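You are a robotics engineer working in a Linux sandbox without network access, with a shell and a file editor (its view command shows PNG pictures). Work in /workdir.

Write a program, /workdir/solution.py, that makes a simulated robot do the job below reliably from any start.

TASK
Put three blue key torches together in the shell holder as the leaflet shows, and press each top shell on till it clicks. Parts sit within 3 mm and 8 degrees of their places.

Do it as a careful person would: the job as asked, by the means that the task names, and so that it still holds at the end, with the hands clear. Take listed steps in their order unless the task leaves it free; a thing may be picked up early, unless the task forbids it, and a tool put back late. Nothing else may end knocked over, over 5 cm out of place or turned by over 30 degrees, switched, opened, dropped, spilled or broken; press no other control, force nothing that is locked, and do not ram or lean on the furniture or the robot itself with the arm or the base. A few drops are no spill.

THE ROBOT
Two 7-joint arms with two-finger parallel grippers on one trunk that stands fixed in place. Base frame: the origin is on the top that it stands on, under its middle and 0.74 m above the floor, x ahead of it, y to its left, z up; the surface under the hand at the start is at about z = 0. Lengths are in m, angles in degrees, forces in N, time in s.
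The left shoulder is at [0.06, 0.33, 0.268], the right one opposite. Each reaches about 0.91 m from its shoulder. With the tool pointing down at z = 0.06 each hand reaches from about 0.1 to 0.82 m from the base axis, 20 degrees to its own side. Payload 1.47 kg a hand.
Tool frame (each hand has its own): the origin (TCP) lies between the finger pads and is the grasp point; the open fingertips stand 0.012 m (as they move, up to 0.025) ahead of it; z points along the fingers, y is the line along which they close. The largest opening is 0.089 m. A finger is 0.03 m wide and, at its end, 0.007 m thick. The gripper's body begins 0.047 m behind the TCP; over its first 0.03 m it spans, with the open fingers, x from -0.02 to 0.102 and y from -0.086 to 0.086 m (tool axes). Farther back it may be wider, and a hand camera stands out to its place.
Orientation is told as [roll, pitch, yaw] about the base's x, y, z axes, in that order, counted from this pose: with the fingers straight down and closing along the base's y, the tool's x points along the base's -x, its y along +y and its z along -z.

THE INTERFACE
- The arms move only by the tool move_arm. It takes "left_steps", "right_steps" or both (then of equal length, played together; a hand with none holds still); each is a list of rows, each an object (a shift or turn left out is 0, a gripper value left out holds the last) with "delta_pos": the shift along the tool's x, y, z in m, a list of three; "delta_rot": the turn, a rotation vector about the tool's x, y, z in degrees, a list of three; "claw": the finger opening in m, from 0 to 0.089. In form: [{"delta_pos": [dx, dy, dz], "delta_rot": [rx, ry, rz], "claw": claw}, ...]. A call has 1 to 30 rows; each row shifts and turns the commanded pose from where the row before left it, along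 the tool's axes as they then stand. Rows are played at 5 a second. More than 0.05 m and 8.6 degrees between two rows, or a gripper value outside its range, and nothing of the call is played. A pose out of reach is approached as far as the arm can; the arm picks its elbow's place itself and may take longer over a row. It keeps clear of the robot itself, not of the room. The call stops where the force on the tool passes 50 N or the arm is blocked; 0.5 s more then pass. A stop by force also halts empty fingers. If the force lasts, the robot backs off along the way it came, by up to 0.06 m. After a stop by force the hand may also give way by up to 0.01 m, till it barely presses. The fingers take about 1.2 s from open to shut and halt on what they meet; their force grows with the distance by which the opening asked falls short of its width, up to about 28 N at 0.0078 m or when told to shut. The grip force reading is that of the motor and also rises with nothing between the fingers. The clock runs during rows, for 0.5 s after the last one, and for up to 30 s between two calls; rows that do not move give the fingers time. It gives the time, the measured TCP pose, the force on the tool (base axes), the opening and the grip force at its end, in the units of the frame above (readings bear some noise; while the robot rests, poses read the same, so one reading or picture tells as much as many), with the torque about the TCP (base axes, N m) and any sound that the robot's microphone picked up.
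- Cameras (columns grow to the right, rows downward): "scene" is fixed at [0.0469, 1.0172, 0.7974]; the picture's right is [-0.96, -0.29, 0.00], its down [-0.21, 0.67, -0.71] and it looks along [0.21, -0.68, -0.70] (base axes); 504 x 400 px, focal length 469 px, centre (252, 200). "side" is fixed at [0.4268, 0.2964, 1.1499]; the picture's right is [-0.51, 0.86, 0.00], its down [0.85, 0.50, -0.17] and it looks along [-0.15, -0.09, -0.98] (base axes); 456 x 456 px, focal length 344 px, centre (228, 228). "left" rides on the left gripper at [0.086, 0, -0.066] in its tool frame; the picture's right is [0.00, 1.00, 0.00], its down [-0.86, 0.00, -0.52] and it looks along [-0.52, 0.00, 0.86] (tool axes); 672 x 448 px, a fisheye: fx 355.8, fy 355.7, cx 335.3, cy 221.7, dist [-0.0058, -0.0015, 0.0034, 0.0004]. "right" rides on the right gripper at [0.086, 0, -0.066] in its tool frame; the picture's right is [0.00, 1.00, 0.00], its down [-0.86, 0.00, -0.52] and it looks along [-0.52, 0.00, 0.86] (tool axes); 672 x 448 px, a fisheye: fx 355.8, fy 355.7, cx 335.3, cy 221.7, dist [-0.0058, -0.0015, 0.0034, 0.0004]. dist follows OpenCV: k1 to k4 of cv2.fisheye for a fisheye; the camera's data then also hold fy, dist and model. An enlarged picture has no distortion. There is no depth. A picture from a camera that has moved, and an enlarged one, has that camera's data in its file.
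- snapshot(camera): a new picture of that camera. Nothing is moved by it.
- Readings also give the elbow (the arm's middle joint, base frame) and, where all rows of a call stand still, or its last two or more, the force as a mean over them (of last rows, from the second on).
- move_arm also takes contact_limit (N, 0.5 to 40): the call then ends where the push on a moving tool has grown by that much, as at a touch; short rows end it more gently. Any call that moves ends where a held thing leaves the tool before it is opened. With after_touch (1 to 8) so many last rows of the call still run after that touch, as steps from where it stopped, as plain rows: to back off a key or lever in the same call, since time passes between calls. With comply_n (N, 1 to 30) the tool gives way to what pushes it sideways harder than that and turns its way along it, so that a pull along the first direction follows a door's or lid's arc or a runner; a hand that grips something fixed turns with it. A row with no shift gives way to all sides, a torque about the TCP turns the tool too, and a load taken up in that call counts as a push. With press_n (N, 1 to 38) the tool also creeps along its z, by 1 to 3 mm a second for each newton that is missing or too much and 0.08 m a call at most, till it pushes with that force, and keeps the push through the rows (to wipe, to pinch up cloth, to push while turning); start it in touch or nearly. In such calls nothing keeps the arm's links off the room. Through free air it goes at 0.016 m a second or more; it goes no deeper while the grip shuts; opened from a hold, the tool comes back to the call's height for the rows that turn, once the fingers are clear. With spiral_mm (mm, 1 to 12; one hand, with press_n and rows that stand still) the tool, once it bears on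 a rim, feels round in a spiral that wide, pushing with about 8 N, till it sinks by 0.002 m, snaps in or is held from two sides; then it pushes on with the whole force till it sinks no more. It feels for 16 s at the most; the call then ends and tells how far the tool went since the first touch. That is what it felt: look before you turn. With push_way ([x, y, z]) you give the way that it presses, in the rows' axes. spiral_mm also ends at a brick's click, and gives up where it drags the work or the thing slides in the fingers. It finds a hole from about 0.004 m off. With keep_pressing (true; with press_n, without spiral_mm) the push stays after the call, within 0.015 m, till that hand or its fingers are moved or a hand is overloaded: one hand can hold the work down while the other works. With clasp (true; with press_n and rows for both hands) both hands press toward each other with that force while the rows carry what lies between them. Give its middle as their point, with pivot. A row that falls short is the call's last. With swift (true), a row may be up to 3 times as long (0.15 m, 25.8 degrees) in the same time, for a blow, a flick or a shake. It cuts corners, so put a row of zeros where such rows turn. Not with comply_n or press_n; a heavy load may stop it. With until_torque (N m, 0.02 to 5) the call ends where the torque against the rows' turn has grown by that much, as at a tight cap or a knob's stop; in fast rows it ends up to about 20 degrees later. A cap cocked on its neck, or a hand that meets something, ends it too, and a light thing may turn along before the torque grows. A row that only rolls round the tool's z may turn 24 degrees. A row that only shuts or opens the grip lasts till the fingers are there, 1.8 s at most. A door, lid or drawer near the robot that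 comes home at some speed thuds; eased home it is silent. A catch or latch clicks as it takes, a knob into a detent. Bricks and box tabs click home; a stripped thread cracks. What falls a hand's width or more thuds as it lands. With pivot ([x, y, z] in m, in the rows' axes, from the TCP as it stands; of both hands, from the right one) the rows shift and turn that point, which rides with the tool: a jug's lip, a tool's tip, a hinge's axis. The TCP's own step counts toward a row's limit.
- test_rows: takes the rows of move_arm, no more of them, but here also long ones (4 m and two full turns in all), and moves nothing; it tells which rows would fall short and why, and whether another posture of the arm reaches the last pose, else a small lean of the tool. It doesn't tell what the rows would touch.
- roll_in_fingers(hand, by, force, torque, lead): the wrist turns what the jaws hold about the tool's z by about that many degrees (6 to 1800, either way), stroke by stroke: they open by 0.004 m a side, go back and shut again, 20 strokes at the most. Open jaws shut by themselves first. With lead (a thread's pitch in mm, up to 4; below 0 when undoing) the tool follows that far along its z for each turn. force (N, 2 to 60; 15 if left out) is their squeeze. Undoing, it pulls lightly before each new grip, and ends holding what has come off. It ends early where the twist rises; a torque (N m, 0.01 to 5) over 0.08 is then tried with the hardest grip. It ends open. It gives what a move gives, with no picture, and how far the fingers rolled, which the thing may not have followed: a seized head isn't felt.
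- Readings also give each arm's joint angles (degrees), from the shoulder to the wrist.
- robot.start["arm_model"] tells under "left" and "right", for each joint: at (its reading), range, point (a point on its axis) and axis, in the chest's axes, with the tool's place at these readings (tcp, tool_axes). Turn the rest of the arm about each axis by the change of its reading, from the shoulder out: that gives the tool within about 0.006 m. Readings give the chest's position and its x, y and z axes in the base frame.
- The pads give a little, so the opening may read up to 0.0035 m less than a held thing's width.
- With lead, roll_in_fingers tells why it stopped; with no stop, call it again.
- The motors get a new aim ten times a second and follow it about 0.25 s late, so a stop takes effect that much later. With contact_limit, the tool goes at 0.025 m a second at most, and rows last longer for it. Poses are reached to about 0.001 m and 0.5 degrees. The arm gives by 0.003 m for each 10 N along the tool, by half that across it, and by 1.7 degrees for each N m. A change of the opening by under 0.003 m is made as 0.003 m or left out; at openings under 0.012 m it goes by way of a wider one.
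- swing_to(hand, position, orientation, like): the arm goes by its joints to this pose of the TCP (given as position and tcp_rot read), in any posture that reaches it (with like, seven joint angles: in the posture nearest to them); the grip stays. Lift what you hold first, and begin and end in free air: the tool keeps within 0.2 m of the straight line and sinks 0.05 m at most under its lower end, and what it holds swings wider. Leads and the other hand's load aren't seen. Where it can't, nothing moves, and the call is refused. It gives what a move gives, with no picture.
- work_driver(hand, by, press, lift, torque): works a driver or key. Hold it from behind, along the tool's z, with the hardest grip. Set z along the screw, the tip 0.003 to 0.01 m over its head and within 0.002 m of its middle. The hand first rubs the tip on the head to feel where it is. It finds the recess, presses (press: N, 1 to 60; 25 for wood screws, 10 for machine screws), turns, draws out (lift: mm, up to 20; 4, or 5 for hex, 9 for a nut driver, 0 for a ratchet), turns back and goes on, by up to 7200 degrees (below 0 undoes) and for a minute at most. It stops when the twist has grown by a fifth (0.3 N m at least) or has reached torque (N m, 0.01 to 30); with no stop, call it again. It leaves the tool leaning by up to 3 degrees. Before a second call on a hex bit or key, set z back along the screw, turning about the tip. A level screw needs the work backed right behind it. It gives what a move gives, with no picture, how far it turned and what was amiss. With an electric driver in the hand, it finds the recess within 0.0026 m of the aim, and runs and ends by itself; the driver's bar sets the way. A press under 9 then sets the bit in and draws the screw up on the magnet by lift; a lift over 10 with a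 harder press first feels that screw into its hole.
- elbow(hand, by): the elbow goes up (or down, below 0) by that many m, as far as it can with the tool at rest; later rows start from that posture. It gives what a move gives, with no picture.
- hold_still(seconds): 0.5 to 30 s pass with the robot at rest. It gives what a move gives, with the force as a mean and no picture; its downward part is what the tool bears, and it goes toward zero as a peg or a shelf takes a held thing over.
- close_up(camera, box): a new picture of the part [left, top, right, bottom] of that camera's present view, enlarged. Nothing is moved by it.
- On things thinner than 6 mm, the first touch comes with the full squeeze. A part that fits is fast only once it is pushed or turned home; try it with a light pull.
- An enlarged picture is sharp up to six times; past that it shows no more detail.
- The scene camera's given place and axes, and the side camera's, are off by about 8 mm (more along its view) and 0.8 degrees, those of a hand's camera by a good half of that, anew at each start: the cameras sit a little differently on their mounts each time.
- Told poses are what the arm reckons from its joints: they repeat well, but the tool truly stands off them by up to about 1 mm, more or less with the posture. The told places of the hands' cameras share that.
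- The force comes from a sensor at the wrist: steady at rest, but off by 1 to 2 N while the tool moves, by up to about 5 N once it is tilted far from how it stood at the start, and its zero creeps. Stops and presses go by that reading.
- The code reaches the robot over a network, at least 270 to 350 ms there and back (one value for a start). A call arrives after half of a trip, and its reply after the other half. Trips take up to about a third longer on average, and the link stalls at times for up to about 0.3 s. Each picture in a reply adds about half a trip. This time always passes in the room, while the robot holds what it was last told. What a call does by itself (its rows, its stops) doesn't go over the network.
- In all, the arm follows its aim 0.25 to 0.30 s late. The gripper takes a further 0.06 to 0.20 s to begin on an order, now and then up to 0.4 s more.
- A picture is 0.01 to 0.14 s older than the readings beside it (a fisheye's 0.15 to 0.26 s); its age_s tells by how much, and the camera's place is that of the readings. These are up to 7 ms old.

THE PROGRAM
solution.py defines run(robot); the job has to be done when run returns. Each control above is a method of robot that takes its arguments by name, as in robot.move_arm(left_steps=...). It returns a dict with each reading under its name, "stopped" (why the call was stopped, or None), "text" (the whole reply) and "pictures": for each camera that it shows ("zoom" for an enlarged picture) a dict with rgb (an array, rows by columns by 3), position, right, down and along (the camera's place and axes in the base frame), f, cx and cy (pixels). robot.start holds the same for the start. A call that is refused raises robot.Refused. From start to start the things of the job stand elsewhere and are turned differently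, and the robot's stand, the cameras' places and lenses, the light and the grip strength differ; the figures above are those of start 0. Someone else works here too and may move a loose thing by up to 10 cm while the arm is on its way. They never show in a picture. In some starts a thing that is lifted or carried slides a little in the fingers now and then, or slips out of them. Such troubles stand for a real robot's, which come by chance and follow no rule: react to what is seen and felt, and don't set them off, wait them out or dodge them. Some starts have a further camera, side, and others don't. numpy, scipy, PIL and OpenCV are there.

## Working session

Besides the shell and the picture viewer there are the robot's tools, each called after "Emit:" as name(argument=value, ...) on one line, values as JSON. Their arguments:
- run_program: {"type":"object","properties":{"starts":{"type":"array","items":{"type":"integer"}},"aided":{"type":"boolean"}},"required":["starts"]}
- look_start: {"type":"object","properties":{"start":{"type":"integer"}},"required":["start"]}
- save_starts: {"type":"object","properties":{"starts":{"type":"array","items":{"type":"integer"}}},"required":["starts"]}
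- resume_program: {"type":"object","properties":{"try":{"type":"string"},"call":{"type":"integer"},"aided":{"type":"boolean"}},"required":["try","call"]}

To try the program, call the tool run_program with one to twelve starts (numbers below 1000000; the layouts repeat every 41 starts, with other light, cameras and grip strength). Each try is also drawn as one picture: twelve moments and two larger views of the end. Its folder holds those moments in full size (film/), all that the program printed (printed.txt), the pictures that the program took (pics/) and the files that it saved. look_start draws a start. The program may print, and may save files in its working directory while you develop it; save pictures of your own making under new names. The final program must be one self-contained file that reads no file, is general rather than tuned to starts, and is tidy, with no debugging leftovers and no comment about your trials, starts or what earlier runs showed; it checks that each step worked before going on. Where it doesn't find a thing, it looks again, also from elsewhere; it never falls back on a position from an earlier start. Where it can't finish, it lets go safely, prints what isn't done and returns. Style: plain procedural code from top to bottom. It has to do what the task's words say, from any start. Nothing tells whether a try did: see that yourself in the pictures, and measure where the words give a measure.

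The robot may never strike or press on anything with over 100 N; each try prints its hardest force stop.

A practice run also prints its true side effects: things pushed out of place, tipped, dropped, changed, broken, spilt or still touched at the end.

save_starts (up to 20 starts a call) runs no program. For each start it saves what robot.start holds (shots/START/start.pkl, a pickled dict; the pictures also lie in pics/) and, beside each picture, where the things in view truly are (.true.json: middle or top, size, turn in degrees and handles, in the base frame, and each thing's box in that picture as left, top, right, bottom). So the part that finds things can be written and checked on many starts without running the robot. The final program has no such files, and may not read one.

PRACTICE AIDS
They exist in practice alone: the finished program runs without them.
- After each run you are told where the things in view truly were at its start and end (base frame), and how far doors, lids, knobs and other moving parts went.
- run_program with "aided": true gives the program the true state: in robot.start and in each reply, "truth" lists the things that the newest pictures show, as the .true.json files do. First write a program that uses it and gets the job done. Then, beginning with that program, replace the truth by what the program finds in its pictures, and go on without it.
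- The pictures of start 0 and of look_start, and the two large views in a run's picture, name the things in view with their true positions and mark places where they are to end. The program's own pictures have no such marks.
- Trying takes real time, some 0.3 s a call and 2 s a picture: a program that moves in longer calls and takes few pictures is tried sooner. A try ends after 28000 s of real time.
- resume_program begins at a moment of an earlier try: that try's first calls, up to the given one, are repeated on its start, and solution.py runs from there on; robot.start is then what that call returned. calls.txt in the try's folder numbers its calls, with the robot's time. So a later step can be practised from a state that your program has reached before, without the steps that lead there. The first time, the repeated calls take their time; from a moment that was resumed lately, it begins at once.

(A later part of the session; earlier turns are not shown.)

```bash
cd /workdir; cat src/20* src/30* src/40*
```

```text
# ------------------------------------------------------------------ fitting meshes to pictures


def pixels(view, points):
    """Where points of the camera's frame show in the picture."""
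    x, y, z = np.moveaxis(points, -1, 0)
    if 'dist' not in view:
        z = np.maximum(z, 1.0)
        return np.stack([view['f'] * x / z, view['f'] * y / z], -1) + view['centre']
    radius = np.hypot(x, y) + 1e-9
    angle = np.arctan2(radius, z)
    scale = view['f'] * angle * np.polyval(np.r_[view['dist'][::-1], 1], np.minimum(angle, 1.3) ** 2) / radius
    return np.stack([x * scale, y * scale], -1) + view['centre']


def cross2(a, b):
    return a[..., 0] * b[..., 1] - a[..., 1] * b[..., 0]


def hidden(points, triangles):
    """Which points lie behind one of the triangles; all in the camera's frame."""
    triangles = triangles[(triangles[..., 2] > 5).all(1)]
    spots = points[:, :2] / points[:, 2:]
    corners = triangles[..., :2] / triangles[..., 2:]
    inside = ((spots[:, None] >= corners.min(1)) & (spots[:, None] <= corners.max(1))).all(2)
    i, k = np.nonzero(inside)
    arms = corners[k] - spots[i, None]
    shares = cross2(np.roll(arms, -1, 1), np.roll(arms, -2, 1))
    shares /= shares.sum(1, keepdims=True) + 1e-15
    behind = (shares > -1e-6).all(1) & ((shares / triangles[k, :, 2]).sum(1) * (points[i, 2] - 0.6) > 1)
    return np.bincount(i[behind], minlength=len(points)) > 0


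def in_picture(view, points):
    """Which points of the camera's frame lie within the picture."""
    spots = pixels(view, points)
    return ((spots > 4) & (spots < view['size'] - 5)).all(-1) & (points[..., 2] > 20)


def share_in_sight(view, points):
    seen = apply(inverse(view['pose']), points)
    seen = seen[in_picture(view, seen)]
    return np.sum(~hidden(seen, view['screens'])) / len(points)


def edge_samples(model, pose, view, count):
    """Points along the model's edges that the camera sees, and the edges' normals in the picture.

    pose is the model's place in the camera's frame.
    """
    points = apply(pose, model['points'])
    spots = pixels(view, points)
    a, b = model['edges'].T
    along = spots[b] - spots[a]
    sides = [cross2(along, spots[w] - spots[a]) for w in model['wings'].T]
    length = np.cumsum(norm(along) * (model['sharp'] | (sides[0] * sides[1] > 0)))
    at = (np.arange(count) + 0.5) * length[-1] / count
    k = np.searchsorted(length, at)
    share = ((length[k] - at) / norm(along[k]))[:, None]
    seen = points[a[k]] * share + points[b[k]] * (1 - share)
    good = in_picture(view, seen)
    good[good] = ~hidden(seen[good], np.vstack([points[model['faces']], view['screens']]))
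    normals = along[k, ::-1] * [1, -1] / norm(along[k])[:, None]
    return apply(inverse(pose), seen[good]), normals[good]


def lookup(image, spots):
    """The image's values at fractional pixels; spots has three or more axes."""
    flat = spots.reshape(spots.shape[0], -1, 2).astype(np.float32)
    values = cv2.remap(image, flat, None, cv2.INTER_LINEAR, borderMode=cv2.BORDER_REPLICATE)
    return values.reshape(spots.shape[:-1] + image.shape[2:])


def edge_strength(view, slope):
    """From 0 to 1, how surely this change of colour per pixel is an edge."""
    return slope ** 2 / (slope ** 2 + view['faint'] ** 2)


def edge_offers(view, spots, normals, reach):
    """The strongest edges along each normal: how many pixels away, and how sure."""
    steps = np.arange(-reach - 2, reach + 3)
    beside = np.arange(-4, 5, 2)[:, None] * (normals[:, None, ::-1] * [1, -1])
    lines = spots[:, None, None] + steps[:, None, None] * normals[:, None, None] + beside[:, None]
    colours = lookup(view['image'], lines).mean(2)
    slope = norm(colours[:, 2:] - colours[:, :-2]) / 2
    left, middle, right = slope[:, :-2], slope[:, 1:-1], slope[:, 2:]
    peaks = np.where((middle > left) & (middle >= right), middle, 0)
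    places = steps[2:-2] + np.clip(0.5 * (left - right) / np.minimum(left + right - 2 * middle, -1e-6), -1, 1)
    best = np.argsort(-peaks, 1)[:, :4]
    return np.take_along_axis(places, best, 1), edge_strength(view, np.take_along_axis(peaks, best, 1))


def fit(model, views, place, values, leeway, spreads=(1.0, 0.4, 0.15), count=900):
    """Change the values till the model's edges lie on the pictures' edges.

    place(values, view) is the model's pose in that camera's frame. leeway is how far each
    value may stray from 0, and spreads how far off the edges may lie in each round.
    Returns the values and the share of the edges that was found.
    """
    values = np.array(values, float)
    found = 0.0
    finest = 0.8 * norm(apply(place(values, views[0]), middle_of(model))) / views[0]['f']
    for spread in np.maximum(spreads, finest):
        sets = []
        for view in views:
            pose = place(values, view)
            points, normals = edge_samples(model, pose, view, count)
            if len(points) < 20:
                continue
            seen = apply(pose, points)
            grain = np.median(seen[:, 2]) / view['f']
            spots = pixels(view, seen)
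            places, sure = edge_offers(view, spots, normals, int(2.5 * spread / grain) + 2)
            sets.append((view, points, normals * grain, spots, places * grain, sure))
        if not sets:
            return values, 0.0
        places, sure = (np.vstack([s[k] for s in sets]) for k in (4, 5))

        def offsets(v):
            return np.concatenate([((pixels(view, apply(place(v, view), points)) - spots) * normals).sum(1)
                                   for view, points, normals, spots, _, _ in sets])

        start = values.copy()
        base = offsets(start)
        slopes = np.stack([(offsets(start + d) - base) / 0.01 for d in 0.01 * np.eye(len(start))], 1)
        for width in np.geomspace(spread, max(0.45 * spread, 0.1), 12):
            misses = places - (slopes @ (values - start))[:, None]
            votes = sure * np.exp(-0.5 * (misses / width) ** 2)
            found = votes.max(1).mean()
            votes /= votes.sum(1, keepdims=True) + 0.25
            trust = 60 * len(sets) / len(votes) / (0.03 + 0.5 * width) ** 2
            normal = trust * (slopes.T * votes.sum(1)) @ slopes + np.diag(1 / np.square(leeway))
            values += np.linalg.solve(normal, trust * slopes.T @ (votes * misses).sum(1) - values / np.square(leeway))
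    return values, found


def refine(model, views, pose, leeway, spreads=(1.0, 0.4, 0.15), axes=None, count=900):
    """The pose near this one that fits best, and the share of the edges found.

    leeway is along and about the axes, which are level and follow the model's x unless given.
    """
    frame = turn(z=yaw_of(pose)) if axes is None else axes.copy()
    frame[:3, 3] = apply(pose, middle_of(model))
    rest = inverse(frame) @ pose
    values, found = fit(model, views, lambda v, view: inverse(view['pose']) @ frame @ pose_from(v) @ rest,
                        np.zeros(6), np.array(leeway, float), spreads, count)
    return frame @ pose_from(values) @ rest, found


def best_fit(model, views, guesses, leeway, axes=None):
    """The best of the fits that begin at these guesses; of two alike, the one nearer to the first guess."""
    def merit(result):
        return result[1] - 0.005 * sum(gap_between(guesses[0], result[0]))

    rough = [refine(model, views, guess, leeway, (1.5, 0.8, 0.4, 0.25), axes, 250) for guess in guesses]
    rough = sorted(rough, key=merit)[-3:]
    return max((refine(model, views, pose, leeway, (0.6, 0.3, 0.15), axes) for pose, _ in rough), key=merit)


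def overhead(view, middle, half, grain):
    """The same picture as a camera at its place would take it straight down.

    It shows a square round the middle, with grain mm to a pixel at the middle's height.
    """
    place = view['pose'][:3, 3]
    steps = np.arange(-half, half + grain / 2, grain)
    ground = middle + np.stack(np.broadcast_arrays(steps, -steps[:, None], 0.0), -1)
    seen = apply(inverse(view['pose']), ground)
    spots = pixels(view, seen)
    coarser = grain * view['f'] / norm(middle - place)
    image = cv2.GaussianBlur(view['image'], (0, 0), max(0.5 * coarser - 0.4, 0.01))
    free = np.ones(image.shape[:2], np.uint8)
    for triangle in view['screens']:
        cv2.fillConvexPoly(free, np.rint(pixels(view, triangle)).astype(np.int32), 0)
    shown = in_picture(view, seen) & (lookup(free, spots) > 0)
    pose = shift(*place) @ turn(x=180)
    return dict(f=(place[2] - middle[2]) / grain, centre=((place - ground[0, 0]) * [1, -1, 0])[:2] / grain,
                image=lookup(image, spots), faint=view['faint'] + 3, pose=pose, ground=ground, shown=shown,
                size=np.array(shown.shape), screens=apply(inverse(pose) @ view['pose'], view['screens']))


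def search(model, view, guess, reach, swing, count=3):
    """The poses that match best among those within reach mm and swing degrees of the guess."""
    middle, size = apply(guess, middle_of(model)), size_of(model)
    grain = max(0.25 + size / 60, 0.8 * norm(middle - view['pose'][:3, 3]) / view['f'])
    span = int(reach / grain) + 1
    top = overhead(view, middle, 1.4 * size + reach + 4 * grain, grain)
    slopes = np.stack([cv2.Sobel(top['image'], cv2.CV_32F, *d) / 8 for d in ((1, 0), (0, 1))], -1)
    whole = norm(norm(slopes)) + 1e-6
    maps = []
    for normal in circle(1, 24)[:12]:
        slope = norm(slopes @ normal)
        match = edge_strength(top, slope) * (slope / whole) ** 6 * top['shown']
        maps.append(np.pad(cv2.GaussianBlur(match, (0, 0), 0.8), span))
    windows = np.lib.stride_tricks.sliding_window_view(np.array(maps), (2 * span + 1,) * 2, (1, 2))
    turns = int(swing / np.degrees(2 * grain / size))
    poses = [shift(*middle) @ turn(z=yaw) @ shift(*-middle) @ guess
             for yaw in np.linspace(-swing, swing, 2 * turns + 3)]
    scores = np.zeros((len(poses),) + windows.shape[3:])
    for pose, score in zip(poses, scores):
        seen = inverse(top['pose']) @ pose
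        points, normals = edge_samples(model, seen, top, 240)
        columns, rows = np.rint(pixels(top, apply(seen, points))).astype(int).T
        bins = np.rint(np.arctan2(normals[:, 1], normals[:, 0]) * 12 / np.pi).astype(int) % 12
        score += windows[bins, rows, columns].sum(0) / (len(bins) + 10)
    peaks = np.flatnonzero(scores == ndimage.maximum_filter(scores, (7, 9, 9), mode='nearest'))
    best = np.unravel_index(peaks[np.argsort(-scores.flat[peaks])[:count]], scores.shape)
    return [shift((column - span) * grain, (span - row) * grain) @ poses[k] for k, row, column in zip(*best)]


def locate(model, view, guess, reach, swing, leeway, count=3):
    """Search, then fit: poses with the share of the edges found, the best first."""
    spreads = np.geomspace(0.4 + size_of(model) / 50, 0.2, 3)
    fits = [refine(model, [view], pose, leeway, spreads) for pose in search(model, view, guess, reach, swing, count)]
    return sorted(fits, key=lambda result: -result[1])


# ------------------------------------------------------------------ moving an arm

DOWN = np.diag([-1.0, 1.0, -1.0, 1.0])
WRIST = (0, 0, -247)
WIDEST = 88.9
FELL_SHORT = 'fell short'


def hand_pose(x, y, z, yaw, pitch=0.0):
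    return shift(x, y, z) @ turn(z=yaw) @ turn(y=pitch) @ DOWN


def note(arm, reply):
    """Keep the readings of a reply, and return why its call was stopped."""
    hand = arm['hand']
    angles = Rotation.from_euler('xyz', reply[hand + '_tcp_rot'], degrees=True).as_rotvec(degrees=True)
    arm['pose'] = shift(*np.multiply(reply[hand + '_position'], 1000)) @ turn(*angles) @ DOWN
    arm['gap'] = 1000 * reply[hand + '_finger_gap']
    arm['force'] = np.array(reply.get(hand + '_mean force', reply[hand + '_contact_force']))
    arm['joints'] = reply[hand + '_joint angles']
    arm['text'] = reply.get('text', '')
    return reply.get('stopped')


def polar(arm, pose):
    """A tool pose as the wrist's radius and bearing from the shoulder, the height, the twist and two angles of lean.

    The twist runs from 0 to 360, and the wrist can't pass from one end to the other.
    """
    x, y, _ = apply(pose, WRIST) - arm['shoulder']
    bearing = np.degrees(np.arctan2(y, x))
    axis = np.cross([0, 0, -1], pose[:3, 2])
    lean = axis * np.degrees(np.arctan2(norm(axis), -pose[2, 2])) / (norm(axis) + 1e-12)
    yaw = yaw_of(turn(*-lean) @ pose @ DOWN)
    return np.r_[np.hypot(x, y), bearing, pose[2, 3], (yaw - bearing) % 360, apply(turn(z=-yaw), lean)[:2]]


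def unpolar(arm, radius, bearing, height, twist, roll=0.0, pitch=0.0):
    attitude = turn(z=twist) @ turn(roll, pitch) @ DOWN
    x, y, _ = apply(attitude, WRIST)
    return shift(*arm['shoulder'][:2]) @ turn(z=bearing) @ shift(radius - x, -y, height) @ attitude


def path(arm, goals, step=40.0, start=None):
    """Poses round the shoulder through the goals, near enough to each other to be rows."""
    a = polar(arm, arm['pose'] if start is None else start)
    if start is None:
        a[3] += 360 * np.round((180 + arm['side'] * arm['joints'][6] - a[3]) / 360)
    poses = []
    for goal in goals:
        b = polar(arm, goal)
        d = b - a
        length = 10 * norm(np.diff([unpolar(arm, *(a + d * k / 10))[:3, 3] for k in range(11)], axis=0)).max()
        count = int(max(length / step, (abs(d[1] + d[3]) + norm(d[4:])) / 7.6) + 0.999) or 1
        poses += [unpolar(arm, *(a + d * (k + 1) / count)) for k in range(count)]
        a = b
    return poses


def rows_through(start, poses):
    steps = [six_of(inverse(a) @ b) for a, b in zip([start] + poses, poses)]
    return [{'delta_pos': (s[:3] / 1000).tolist(), 'delta_rot': s[3:].tolist()} for s in steps]


def play(arm, rows, **options):
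    stopped = note(arm, arm['robot'].move_arm(**{arm['hand'] + '_steps': rows}, **options))
    if stopped:
        arm['aim'] = arm['pose']
    return stopped


def move(arm, goals, step=40.0, claw=None, **options):
    """Go through the goals, and return what stopped the hand, if anything.

    Of a small miss at the end, the next move makes up half, as the rest is scatter.
    """
    while goals:
        poses = path(arm, goals, step)
        poses, goals = poses[:30], poses[30:]
        rows = rows_through(arm['aim'], poses)
        if claw is not None:
            rows[0]['claw'] = claw / 1000
        stopped = play(arm, rows, **options)
        miss = six_of(inverse(poses[-1]) @ arm['pose'])
        if not stopped and ('out of reach' in arm['text'] and norm(miss) > 2 or norm(miss) > 8):
            stopped = FELL_SHORT
        arm['aim'] = arm['pose'] if stopped or np.abs(miss).max() > 1.5 else poses[-1] @ pose_from(miss / 2)
        if stopped:
            return stopped
    return None


def set_fingers(arm, claw):
    return play(arm, [{'claw': claw / 1000}, {}])


def raised(pose, by):
    return shift(z=by) @ pose


def at_height(pose, height):
    return raised(pose, height - pose[2, 3])


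def tip_ahead(gap):
    """How far the fingertips stand ahead of the TCP at this opening."""
    return np.sqrt(55 ** 2 - (gap / 2 - 9) ** 2) - 29.8


# ------------------------------------------------------------------ taking pictures


def camera_pose(picture):
    pose = shift(*np.multiply(picture['position'], 1000))
    axes = np.stack([picture['right'], picture['down'], picture['along']], 1)
    pose[:3, :3] = Rotation.from_matrix(axes).as_matrix()
    return pose


def lens_of(picture):
    lens = dict(f=picture['f'], centre=np.array([picture['cx'], picture['cy']]) - 0.5,
                size=np.array(np.shape(picture['rgb'])[1::-1]))
    if picture.get('model') == 'fisheye':
        lens['dist'] = np.array(picture['dist'])
    return lens


def finger_pose(gap, yaw):
    return turn(z=yaw) @ shift(0, gap / 2, tip_ahead(gap))


def finger_screens(gap):
    """Triangles, in the tool's frame, that hide what the fingers hide."""
    sections = [(0.6, 16.3, 7.6), (-8, 16.3, 9), (-45, 16.5, 17), (-75, 24, 45)]
    points, faces, _ = loft([wire(rectangle(-x, x, -0.3, y), z)[0] for z, x, y in sections], caps=True)
    return np.vstack([apply(finger_pose(gap, yaw), points)[faces] for yaw in (0, 180)])


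def outlook(arm, tool):
    """Where the camera is, and what the fingers hide, with the tool at this pose."""
    return dict(arm=arm, tool=tool, pose=tool @ arm['eye'],
                screens=apply(inverse(arm['eye']), finger_screens(arm['gap'])))


def screened(view, things):
    """The same view, knowing what these things hide."""
    models = [(inverse(view['pose']) @ thing['pose'], KINDS[thing['kind']]['model']) for thing in things]
    return dict(view, screens=np.vstack([view['screens']] + [apply(p, m['points'])[m['faces']] for p, m in models]))


def view_from(arm, picture):
    image = cv2.GaussianBlur(np.asarray(picture['rgb'], np.float32), (0, 0), 0.6 if 'dist' in picture else 1.0)
    noise = np.median(norm(image[::3, 2::3] - image[::3, :-2:3])) / 2
    return dict(outlook(arm, arm['pose']), **lens_of(picture), image=image, faint=1.0 + 2 * noise)


def wide_view(arm):
    return view_from(arm, arm['robot'].snapshot(camera=arm['hand'])['pictures'][arm['hand']])


def close_view(arm, points, margin=4.0):
    """An enlarged picture that holds these points of the base frame."""
    seen = apply(inverse(arm['pose'] @ arm['eye']), points)
    spots = pixels(arm['lens'], seen)
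    room = margin * arm['lens']['f'] / norm(seen).min()
    middle = np.clip((spots.min(0) + spots.max(0)) / 2, 20, arm['lens']['size'] - 20)
    half = max(np.ptp(spots, axis=0).max() / 2 + room, 30)
    box = np.r_[np.maximum(middle - half, 0), np.minimum(middle + half, arm['lens']['size'])]
    reply = arm['robot'].close_up(camera=arm['hand'], box=[int(edge) for edge in box])
    return view_from(arm, reply['pictures']['zoom'])


def new_arm(robot, hand):
    side = 1 if hand == 'left' else -1
    arm = dict(robot=robot, hand=hand, side=side, parked=False, load=np.zeros((0, 3)), failed=[],
               shoulder=np.array([60.0, 330.0 * side, 268.0]))
    note(arm, robot.start)
    picture = robot.snapshot(camera=hand)['pictures'][hand]
    arm['eye'] = inverse(arm['pose']) @ camera_pose(picture)
    arm['lens'] = lens_of(picture)
    arm['aim'] = arm['pose']
    return arm
```

```bash
cd /workdir; cat src/45* src/50*
```

```text
# ------------------------------------------------------------------ where a hand can go

HIGH = 330.0
CARRY = 48.0
# The places of the arms' feet and of the camera's post, and their radii at some heights.
POSTS = [((60, 330 * side), (15, 45, 330, 400), (62, 71, 71, 0)) for side in (1, -1)] + [((0, 0), (25, 35), (51, 30))]
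# The least and the greatest radius of the wrist, and the least height, on one way round after another.
DETOURS = [(250, 400, 0), (250, 330, 0), (250, 260, 0), (340, 340, 0), (250, 330, 200), (340, 340, 200),
           (250, 330, HIGH), (400, 400, HIGH)]


@lru_cache
def hand_points(gap):
    """Points that outline the fingers, the gripper's body and the camera, in the tool's frame."""
    tip, half, knuckle = tip_ahead(gap), gap / 2, 53 + 0.4 * gap
    finger = np.vstack([grid((-15.5, 15.5), (half, half + 7), (tip - 38, tip)),
                        grid((-9, 9), (half + 14, half + 14), (tip - 38, tip - 9)),
                        grid((-18, 18), (half + 28, half + 28), (tip - 42, tip - 42)),
                        grid((-18, 18), (knuckle, knuckle), (tip - 85, tip - 55))])
    wrist = [wire(circle(48, 12), z)[0] for z in (-80, -150, -220, -290)]
    return np.vstack([finger, finger * [1, -1, 1], grid((75, 110), (-22, 22), (-58, -58)),
                      grid((112, 112), (-22, 22), (-100, -100)), grid((-56, -56), (-20, 20), (-78, -78))] + wrist)


def room_left(world, points):
    """How far these points keep from the leaflet, the arms' feet, the camera's post and its bracket."""
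    x, y, z = np.moveaxis(points, -1, 0)
    gaps = [norm(points[..., :2] - place) - np.interp(z, heights, radii) for place, heights, radii in POSTS]
    gaps.append(np.max([np.abs(x) - 73, np.abs(y) - 26, np.abs(z - 99) - 8], 0))
    if world['leaflet'] is not None:
        x, y, z = np.moveaxis(apply(inverse(world['leaflet']), points), -1, 0)
        gaps.append(np.max([0.5 * z - 0.866 * x, np.abs(y) - 212, z - 265, x - 190], 0))
    return np.min(gaps, 0).min(-1)


def in_reach(arm, pose, margin=0.0):
    """Whether the arm's links and its last joint allow this pose."""
    wrist = apply(pose, WRIST) - arm['shoulder']
    along = wrist @ pose[:3, 2]
    across = norm(wrist - along * pose[:3, 2])
    radius, bearing, _, twist, *_ = polar(arm, pose)
    aside = np.degrees(np.arcsin(abs(cross2(wrist, pose[:3, 2])) / radius))
    return (135 + margin < np.hypot(along, across - 76) < 634 - margin
            and radius > (184 + margin if wrist[2] < 130 else 120)
            and norm(wrist[:2] + 2 * arm['shoulder'][:2] * [0, 1]) > 200 + margin
            and abs(twist - 180) < 170 - margin - max(aside - 10, 0)
            and norm(wrist[:2] + arm['shoulder'][:2]) > 70
            and (-88 if radius > 280 else -125) < bearing * arm['side'] < 135)


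def side_limited(arm, bearing, inward, outward):
    return arm['side'] * np.clip(arm['side'] * bearing, inward, outward)


def route(world, arm, goal, height, gap):
    """Poses by which the hand gets to the goal, all of it above this height, round the leaflet or over it."""
    points = np.vstack([hand_points(gap), arm['load']])
    height += max(pose[2, 3] - apply(pose, points)[:, 2].min() for pose in (arm['pose'], goal))
    ends = [at_height(pose, max(pose[2, 3], height)) for pose in (arm['pose'], goal)]
    a, b = (polar(arm, pose) for pose in ends)
    least = min(8, *(room_left(world, apply(pose, points)) - 2 for pose in ends))
    ways = [[]]
    for near, far, level in DETOURS:
        ways.append([unpolar(arm, np.clip(p[0], near, far), side_limited(arm, p[1], -75, 135), max(p[2], level), *p[3:])
                     for p in (a, b)])
    ways.append([at_height(pose, HIGH) for pose in ends])
    for way in ways:
        goals = [ends[0]] + way + [ends[1]]
        if all(room_left(world, apply(pose, points)) > least for pose in path(arm, goals[1:], 20, ends[0])):
            break
    return [pose for pose, last in zip(goals + [goal], [arm['pose']] + goals) if sum(gap_between(pose, last)) > 0.01]


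def withdraw(world, arm):
    """Draw the hand in, and then bring it upright, high over the table. Returns whether it is up there."""
    radius, bearing, height, twist, *lean = polar(arm, arm['pose'])
    for goal in (unpolar(arm, min(radius, 420), bearing, height, twist, *lean),
                 unpolar(arm, 330, side_limited(arm, bearing, -55, 110), HIGH, twist)):
        move(arm, route(world, arm, goal, CARRY, arm['gap']))
    return arm['pose'][2, 3] > HIGH - 30


def unwind(world, arm, goal):
    """The elbow drifts aside as the arm moves. Bring it upright, with the hand high and turned as for the goal."""
    _, bearing, _, twist, *_ = polar(arm, goal)
    side, bearing = arm['side'], side_limited(arm, bearing, -55, 110)
    pose = unpolar(arm, 330, bearing, HIGH, twist)
    if not withdraw(world, arm):
        return
    try:
        note(arm, arm['robot'].swing_to(hand=arm['hand'], position=(pose[:3, 3] / 1000).tolist(),
                                        orientation=[0.0, 0.0, float(yaw_of(pose @ DOWN))],
                                        like=np.r_[-side * bearing, -29, 0, 127, 0, 82, side * (twist - 180)].tolist()))
    except arm['robot'].Refused as refusal:
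        trace('  SWING REFUSED', refusal)
        return
    arm['aim'] = arm['pose']


def travel(world, arm, goal, claw=None, step=40.0):
    """Take the hand to the goal, after the other one has made way. Returns whether it got there."""
    for other in world['arms']:
        if other is not arm and not other['parked']:
            park(world, other)
    arm['parked'] = False
    gap = max(arm['gap'], claw or 0)
    stopped = move(arm, route(world, arm, goal, CARRY, gap) or [goal], step, claw)
    aside = abs(arm['joints'][2]) > (55 if in_reach(arm, at_height(goal, goal[2, 3] - 50), 15) else 25)
    if stopped == FELL_SHORT or (aside and not len(arm['load'])):
        trace('  unwind', arm['hand'], stopped, arm['joints'], polar(arm, goal))
        unwind(world, arm, goal)
        stopped = move(arm, route(world, arm, goal, CARRY, gap) or [goal], step, claw)
    if stopped:
        trace('  FELL SHORT', arm['hand'], polar(arm, goal), arm['joints'], gap_between(arm['pose'], goal), stopped)
    return not stopped


def park(world, arm):
    """Take the hand out of the other one's way."""
    goal = unpolar(arm, 330, 80 * arm['side'], HIGH, 180)
    withdraw(world, arm)
    if move(arm, route(world, arm, goal, CARRY, arm['gap'])):
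        trace('  PARK FELL SHORT', arm['joints'])
        unwind(world, arm, goal)
        move(arm, route(world, arm, goal, CARRY, arm['gap']))
    arm['parked'] = True


def drawn_back(pose, height):
    """A tool pose this much higher. A tool that leans far rises a little and then goes back along its fingers."""
    if height < 5 or pose[2, 2] < -0.93:
        return raised(pose, height)
    return raised(pose, 5) @ shift(z=(height - 5) / pose[2, 2])


def clear_above(arm, pose, gap):
    """This pose, drawn back till the hand and its load are over all that lies on the table."""
    return drawn_back(pose, CARRY + 1 - apply(pose, np.vstack([hand_points(gap), arm['load']]))[:, 2].min())


def aimed(arm, target, distance, yaw, pitch):
    """The tool's pose from which the camera looks straight at the target."""
    pose = hand_pose(0, 0, 0, yaw, pitch)
    return shift(*target - apply(pose @ arm['eye'], [0, 0, distance])) @ pose


def lookout(world, arm, target, distance, twist, pitch):
    """A pose, as near to this one as the arm and the room allow, from which the camera sees the target."""
    bearing = polar(arm, shift(*target) @ DOWN)[1]
    for pull in (0, 40, -40, 80, -80, 120, -120, 160, -160, 200, -200, 240, 280, 320, 360):
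        for farther in (0, 60, 120):
            aim = target - apply(turn(z=bearing), [pull, 0, 0])
            pose = aimed(arm, aim, distance + farther + 0.6 * abs(pull), bearing + twist, pitch)
            points = apply(pose, hand_points(WIDEST))
            if in_reach(arm, pose, 10) and room_left(world, points) > 15 and points[:, 2].min() > CARRY:
                return pose
    return arm['pose']


def clearance(points, tool, width, gap):
    """How far the points keep from a hand that comes in along its fingers and shuts them from the gap to the width."""
    x, y, z = apply(inverse(tool), points).T
    y, back = np.abs(y), tip_ahead(width) - z
    blocks = [(np.abs(x) - 15.5, y - gap / 2 - 7, width / 2 - y, -back),
              (np.abs(x) - 9, y - gap / 2 - 14, width / 2 - y, 9 - back),
              (np.abs(x) - 18, y - gap / 2 - 28, 42 - back), (np.abs(x) - 18, y - 0.4 * gap - 53, 55 - back),
              (np.abs(x - 28) - 84, y - 22, z + 58)]
    return min(np.max(sides, 0).min(initial=np.inf) for sides in blocks)


# ------------------------------------------------------------------ finding things

TABLE_MIDDLE = np.array([340.0, 100.0, 6.0])
ON_MAT = (5, 5, 0.7, 1, 1, 10)
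FREE = (8, 8, 8, 2, 2, 3)
ANYHOW = (5, 5, 5, 15, 15, 15)
AREAS = {'blue': (900, 7000), 'pink': (25, 500), 'pale': (90, 2500), 'tray': (9000, 24000)}
# Where the hand stands to look over the table: the wrist's radius, its bearing outward and the tool's pitch.
STATIONS = [(215, -10, 20), (235, 45, 15), (215, -55, 20), (340, 35, 35), (340, -40, 35), (240, 100, 12)]


def colours(top):
    """Masks of the mat and of the parts' colours, told by their tint against the mat's."""
    logs = np.log(top['image'] + 8)
    red, blue, light = logs[..., 0] - logs[..., 1], logs[..., 2] - logs[..., 1], logs[..., 1]
    green = top['shown'] & (red < -0.25) & (blue < 0.03)
    if green.any():
        red, blue, light = (values - np.median(values[green]) for values in (red, blue, light))
    lit = top['shown'] & (light > -0.75)
    masks = dict(mat=lit & (np.abs(red) < 0.17) & (np.abs(blue) < 0.06), pink=lit & (red > 0.4) & (blue > 0.12),
                 blue=lit & (blue - 0.25 * red > 0.05) & (red < 0.42))
    masks['pale'] = masks['tray'] = lit & (red > 0.24) & ~masks['blue'] & ~masks['pink']
    return masks


def cover(top, points, grow):
    """The mask of what these points enclose in the picture, grown by some pixels."""
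    mask = np.zeros(top['shown'].shape, np.uint8)
    spots = np.rint(pixels(top, apply(inverse(top['pose']), points))).astype(np.int32)
    cv2.fillConvexPoly(mask, cv2.convexHull(spots), 1)
    return cv2.dilate(mask, np.ones((2 * grow + 1,) * 2, np.uint8)) > 0


def points_of(thing):
    return apply(thing['pose'], KINDS[thing['kind']]['model']['points'])


def nest_pose(world, nest):
    return world['holder'] @ shift(0, (nest - 1) * NEST_PITCH)


def blobs(world, view):
    """Patches of the parts' colours that nothing known accounts for."""
    top = overhead(view, np.r_[view['pose'][:2, 3], 8.0], 440, 1.25)
    known = [apply(world['holder'], HOLDER_BODY), apply(world['leaflet'], leaflet())]
    known += [wire(circle(radii[0] + 3) + place, np.tile([0, 200], 12))[0] for place, _, radii in POSTS]
    known += [points_of(thing) for thing in world['things'] if thing['kind'] != 'swivel ring' or world['trays']]
    known += [apply(tray, TRAY) for tray in world['trays']]
    unknown = ~np.any([cover(top, points, 3) for points in known], 0)
    masks, found = colours(top), []
    for colour, (least, most) in AREAS.items():
        labels, count = ndimage.label(ndimage.binary_closing(masks[colour] & unknown, iterations=2))
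        for k, region in enumerate(ndimage.find_objects(labels)):
            patch = top['ground'][region][labels[region] == k + 1]
            if least < len(patch) * 1.25 ** 2 < most and np.ptp(patch, axis=0).max() < 2.2 * np.sqrt(most):
                found.append(dict(colour=colour, middle=patch.mean(0), points=patch))
    return found


def grounded(kind, pose):
    """This pose of a part, shifted so that it touches the table with its middle over the origin."""
    model = KINDS[kind]['model']
    return shift(*-apply(pose, middle_of(model))[:2], -apply(pose, model['points'])[:, 2].min()) @ pose


def lying(kind, down):
    """The pose of a part that lies at the origin with this direction of its own pointing down."""
    axis = np.cross(down, [0, 0, -1]) + [1e-9, 0, 0]
    return grounded(kind, turn(*axis / norm(axis) * np.degrees(np.arctan2(norm(axis), -down[2]))))


def overlap(a, b):
    """Whether two finds take up the same room."""
    hulls = [cv2.convexHull(points_of(thing)[:, :2].astype(np.float32)) for thing in (a, b)]
    share = cv2.intersectConvexConvex(*hulls)[0] / min(cv2.contourArea(hull) for hull in hulls)
    return share > (0.15 if a['kind'] == b['kind'] else 0.5)


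def identify(world, arm, blob, strays):
    """Enlarge a patch and add the parts that it turns out to be. Strays are kinds that may lie on any side."""
    view = close_view(arm, np.vstack([blob['points'] - [0, 0, 8], blob['points'] + [0, 0, 12]]), 12)
    extent = norm(blob['points'] - blob['middle']).max()
    on_tray, results = blob['colour'] == 'tray', []
    for kind, part in KINDS.items():
        if blob['colour'] == part['colours'][0] or (blob['colour'] in part['colours'] and kind in strays):
            reach = 8 + abs(extent - size_of(part['model'])) * 0.8
            for down in part['downs'][:None if kind in strays else 1]:
                guess = shift(*blob['middle'][:2]) @ (shift(z=ON_TRAY) if on_tray else lying(kind, down))
                fits = locate(part['model'], view, guess, reach, 180, ON_MAT, 8 if on_tray else 3)
                results += [(found, kind, pose) for pose, found in fits]
    trace('identify', blob['colour'], blob['middle'][:2], [(k[:4], round(f, 2)) for f, k, p in results])
    for found, kind, pose in sorted(results, key=lambda result: (result[1] == 'top shell') - result[0]):
        thing = dict(kind=kind, pose=pose)
        if (found > (0.55 if strays else 0.42) and share_in_sight(view, points_of(thing)) > 0.85
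                and not any(overlap(thing, other) for other in world['things'])):
            world['things'].append(thing)
            trace('  found', kind, six_of(pose), yaw_of(pose), round(found, 2))
            if on_tray and count_of(world, kind) == 3:
                world['trays'] = [ring['pose'] @ shift(z=-ON_TRAY) for ring in world['things'] if ring['kind'] == kind]
            if not on_tray or world['trays']:
                return


def count_of(world, kind):
    return sum(thing['kind'] == kind for thing in world['things'])


def missing(world):
    return [kind for kind in KINDS if count_of(world, kind) < 3]


def study(world, arm, strays):
    """Find the parts under the hand's camera. Returns whether all are known now."""
    view = wide_view(arm)
    camera = view['pose'][:3, 3]
    tried = []
    while True:
        wanted = {KINDS[kind]['colours'][-1 if world['trays'] else 0] for kind in missing(world)}
        fresh = [blob for blob in blobs(world, view) if blob['colour'] in wanted
                 and norm((blob['middle'] - camera)[:2]) < 0.8 * camera[2]
                 and all(norm(blob['middle'] - middle) > 6 for middle in tried)]
        if not fresh:
            return not wanted
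        blob = min(fresh, key=lambda b: norm(b['middle'] - camera))
        tried.append(blob['middle'])
        identify(world, arm, blob, missing(world) if strays else [])


def survey(world, strays):
    """Look over the table from one place after another. Returns whether all parts were found."""
    for offset in (0, 1):
        for arm in world['arms']:
            for radius, bearing, pitch in STATIONS:
                goal = unpolar(arm, radius + 60 * offset, (bearing + 20 * offset) * arm['side'], HIGH,
                               180 + 50 * offset, 0, pitch)
                if goal[1, 3] * world['arms'][0]['side'] > -480:
                    travel(world, arm, goal, WIDEST)
                    if study(world, arm, strays):
                        return True
    return False


def slants(kind):
    """Directions all round a part, leaving out those that its shape makes alike."""
    k = np.arange(40) + 0.5
    up, angle = 1 - k / 20, 2.39996 * k
    around = np.c_[np.sqrt(1 - up ** 2) * np.cos(angle), np.sqrt(1 - up ** 2) * np.sin(angle), up]
    chosen = [np.divide(down, norm(down)) for down in KINDS[kind]['downs']]
    twins = np.array(KINDS[kind]['twins'])[:, :3, :3]
    for down in around[np.argsort(up)]:
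        if (twins @ down @ np.transpose(chosen)).max() < np.cos(np.radians(20)):
            chosen.append(down)
    return chosen


def hunt(world, arm, kind, place, reach):
    """Search by shape alone round this place for a part that may lie on anything, at any slant."""
    model, views = KINDS[kind]['model'], []
    middle, half = np.r_[place[:2], 18.0], reach + size_of(model)
    for twist, pitch in ((115, 8), (245, 8), (180, 31)):
        travel(world, arm, lookout(world, arm, middle, 170 + half, twist, pitch), WIDEST)
        views.append(close_view(arm, wire(circle(half), 0)[0] + middle))
    others = [thing for thing in world['things'] if norm((thing['pose'][:3, 3] - middle)[:2]) < half + 50]
    top, camera = views[-1], views[-1]['pose'][:3, 3]
    views = [screened(view, others) for view in views]
    for downs in (KINDS[kind]['downs'], slants(kind)):
        rough = []
        for down in downs:
            guess = shift(*middle[:2], PLATE) @ lying(kind, down)
            rough += [refine(model, [top], pose, ANYHOW, (2, 1, 0.5, 0.3), None, 250)
                      for pose in search(model, top, guess, reach, 180, 6)]
        rough = [(pose, found) for pose, found in sorted(rough, key=lambda result: -result[1])
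                 if not any(other['kind'] == kind and norm((other['pose'] - pose)[:2, 3]) < 6 for other in others)]
        fits = []
        for pose, _ in rough[:8]:
            ray = (pose[:3, 3] - camera) / (pose[2, 3] - camera[2])
            guesses = [shift(*ray * rise) @ pose for rise in (0, -5, 5, -10, 10, 15, 20, 25)]
            fits.append(best_fit(model, views, guesses, ANYHOW))
        pose, found = max(fits, key=lambda result: result[1], default=(None, 0))
        trace('hunt', kind, middle, [round(f, 2) for _, f in rough[:8]], [round(f, 2) for _, f in fits], pose is not None and six_of(pose))
        if found > 0.5:
            world['things'].append(dict(kind=kind, pose=pose))
            return True
    return False


def find_again(world, arm, thing):
    """A part isn't where it should be: look round that place, then all over the table and the holder."""
    world['things'] = [other for other in world['things'] if other is not thing]
    kind, place = thing['kind'], thing['pose'][:3, 3] * [1, 1, 0]
    known = count_of(world, kind)
    for twist in (180, 90, 270):
        travel(world, arm, lookout(world, arm, place, 280, twist, 31), WIDEST)
        study(world, arm, True)
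        if count_of(world, kind) > known or (twist == 180 and hunt(world, arm, kind, place, 55)):
            return
    survey(world, True)
    for centre in [nest_pose(world, nest) @ shift(-18) for nest in range(3)] + [tray @ shift(23) for tray in world['trays']]:
        if count_of(world, kind) == known:
            hunt(world, world['arms'][0], kind, centre[:3, 3], 75)


def find_holder(views):
    """The holder's pose and the share of its edges found, in the view that shows it best."""
    results = [(None, 0.0)]
    for view in views:
        top = overhead(view, np.r_[view['pose'][:2, 3], PLATE], 440, 2.5)
        labels, count = ndimage.label(ndimage.binary_fill_holes(colours(top)['blue']))
        for k in np.flatnonzero(np.bincount(labels.ravel())[1:] * 2.5 ** 2 > 14000):
            middle = top['ground'][labels == k + 1].mean(0)
            results += locate(HOLDER, view, shift(*middle), 70, 180, FREE, 2)
    return max(results, key=lambda result: result[1])


def find_leaflet(views):
    """The leaflet stands where no view shows the mat, with mat before it and beside it."""
    tops = [overhead(view, TABLE_MIDDLE, 720, 3.0) for view in views]
    mat = np.any([colours(top)['mat'] for top in tops], 0)
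    signs = np.where(mat, -1, np.any([top['shown'] for top in tops], 0)).astype(np.float32)
    offsets = np.stack(np.meshgrid(np.arange(-90, 91) * 3.0, np.arange(90, -91, -1) * 3.0, [0]), -1)[:, :, 0]
    results = []
    for yaw in np.arange(-24, 25, 1.5):
        x, y, _ = np.moveaxis(apply(turn(z=-yaw), offsets), -1, 0)
        inside = (x > 0) & (x < 60) & (np.abs(y) < 212)
        around = (x > -30) & (x < 60) & (np.abs(y) < 242) & ~inside
        scores = cv2.filter2D(signs, -1, (inside / inside.sum() - around / around.sum()).astype(np.float32))
        x, y, _ = tops[0]['ground'].reshape(-1, 3)[scores.argmax()]
        results.append((scores.max(), shift(x, y) @ turn(z=yaw)))
    return max(results, key=lambda result: result[0])[1]


def settle_camera(world, arm, sights):
    """Place the camera on the hand, and the holder on the table, so that they agree with all sights.

    A sight is the tool's pose (None for the pads), points of a model, and where the camera saw them.
    """
    def misses(values):
        eye, plate = arm['eye'] @ pose_from(values[:6]), world['holder'] @ pose_from(values[6:])
        errors = [values / [80, 80, 80, 10, 10, 10, 200, 200, 200, 5, 5, 50], [(plate[2, 3] - PLATE) / 3]]
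        for tool, points, seen in sights:
            if tool is None:
                errors.append(3 * (apply(inverse(eye), points) - seen).mean(0))
            else:
                now = apply(inverse(tool @ eye) @ plate, points)
                errors.append((now / norm(now)[:, None] - seen / norm(seen)[:, None]).ravel() * 200 / len(seen) ** 0.5)
        return np.concatenate(errors)

    result = least_squares(misses, np.zeros(12))
    trace('calibrated', arm['hand'], result.x, np.sqrt(2 * result.cost / max(len(sights), 1)))
    arm['eye'] = arm['eye'] @ pose_from(result.x[:6])
    world['holder'] = world['holder'] @ pose_from(result.x[6:])


def calibrate(world, arm):
    """Find how the camera truly sits on the hand, from views of the holder from several sides and of the pads."""
    sights, points = [], HOLDER['points'][::8]
    for twist, pitch, nest in ((180, 31, 0), (250, 0, 1), (290, 31, -1), (180, 0, -1), (110, 0, 1), (70, 31, 0)):
        target = apply(world['holder'], [0, nest * NEST_PITCH, 0])
        travel(world, arm, lookout(world, arm, target, 200, twist, pitch), WIDEST)
        view = close_view(arm, apply(world['holder'], HOLDER['points']), 15)
        pose, found = locate(HOLDER, view, world['holder'], 30, 4, FREE, 1)[0]
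        trace('sight', arm['hand'], twist, six_of(pose), round(found, 2))
        if found > 0.5:
            sights.append((arm['pose'], points, apply(inverse(view['pose']) @ pose, points)))
    settle_camera(world, arm, sights)
    set_fingers(arm, 45)
    points = np.vstack([apply(finger_pose(arm['gap'], yaw), finger()['points']) for yaw in (0, 180)])
    view = close_view(arm, apply(arm['pose'], points))
    views = [dict(view, screens=view['screens'][:0], yaw=yaw) for yaw in (0, 180)]
    values, found = fit(finger(), views, lambda v, one: inverse(arm['eye']) @ shift(*v[:3])
                        @ finger_pose(arm['gap'] + v[3], one['yaw']), np.zeros(4), [2, 2, 2, 0.5], (1, 0.5, 0.25, 0.15))
    trace('pads', values, found)
    if found > 0.35:
        sights.append((None, points, apply(inverse(arm['eye']), points + values[:3])))
        settle_camera(world, arm, sights)
    return len(sights) >= 5


def take_stock(robot):
    """Find the holder, the leaflet and the parts."""
    arms = [new_arm(robot, hand) for hand in ('left', 'right')]
    world = dict(arms=arms, things=[], trays=[], holder=None, leaflet=None)
    for arm in arms:
        move(arm, [at_height(arm['pose'], HIGH + 10)], claw=WIDEST)
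    views = []
    for arm in arms:
        for radius, bearing in ((205, -50), (205, -10), (255, 30)):
            travel(world, arm, unpolar(arm, radius, bearing * arm['side'], HIGH, 180, 0, 31))
            views.append(wide_view(arm))
        world['holder'], found = find_holder(views)
        trace('holder', found)
        if found > 0.45:
            break
    world['leaflet'] = find_leaflet(views)
    trace('holder', six_of(world['holder']), 'leaflet', six_of(world['leaflet']))
    for arm in arms[::-1]:
        calibrate(world, arm)
        for view in views:
            view['pose'] = view['tool'] @ view['arm']['eye']
    world['leaflet'] = find_leaflet(views)
    trace('holder', six_of(world['holder']), 'leaflet', six_of(world['leaflet']))
    survey(world, False)
    return world
```

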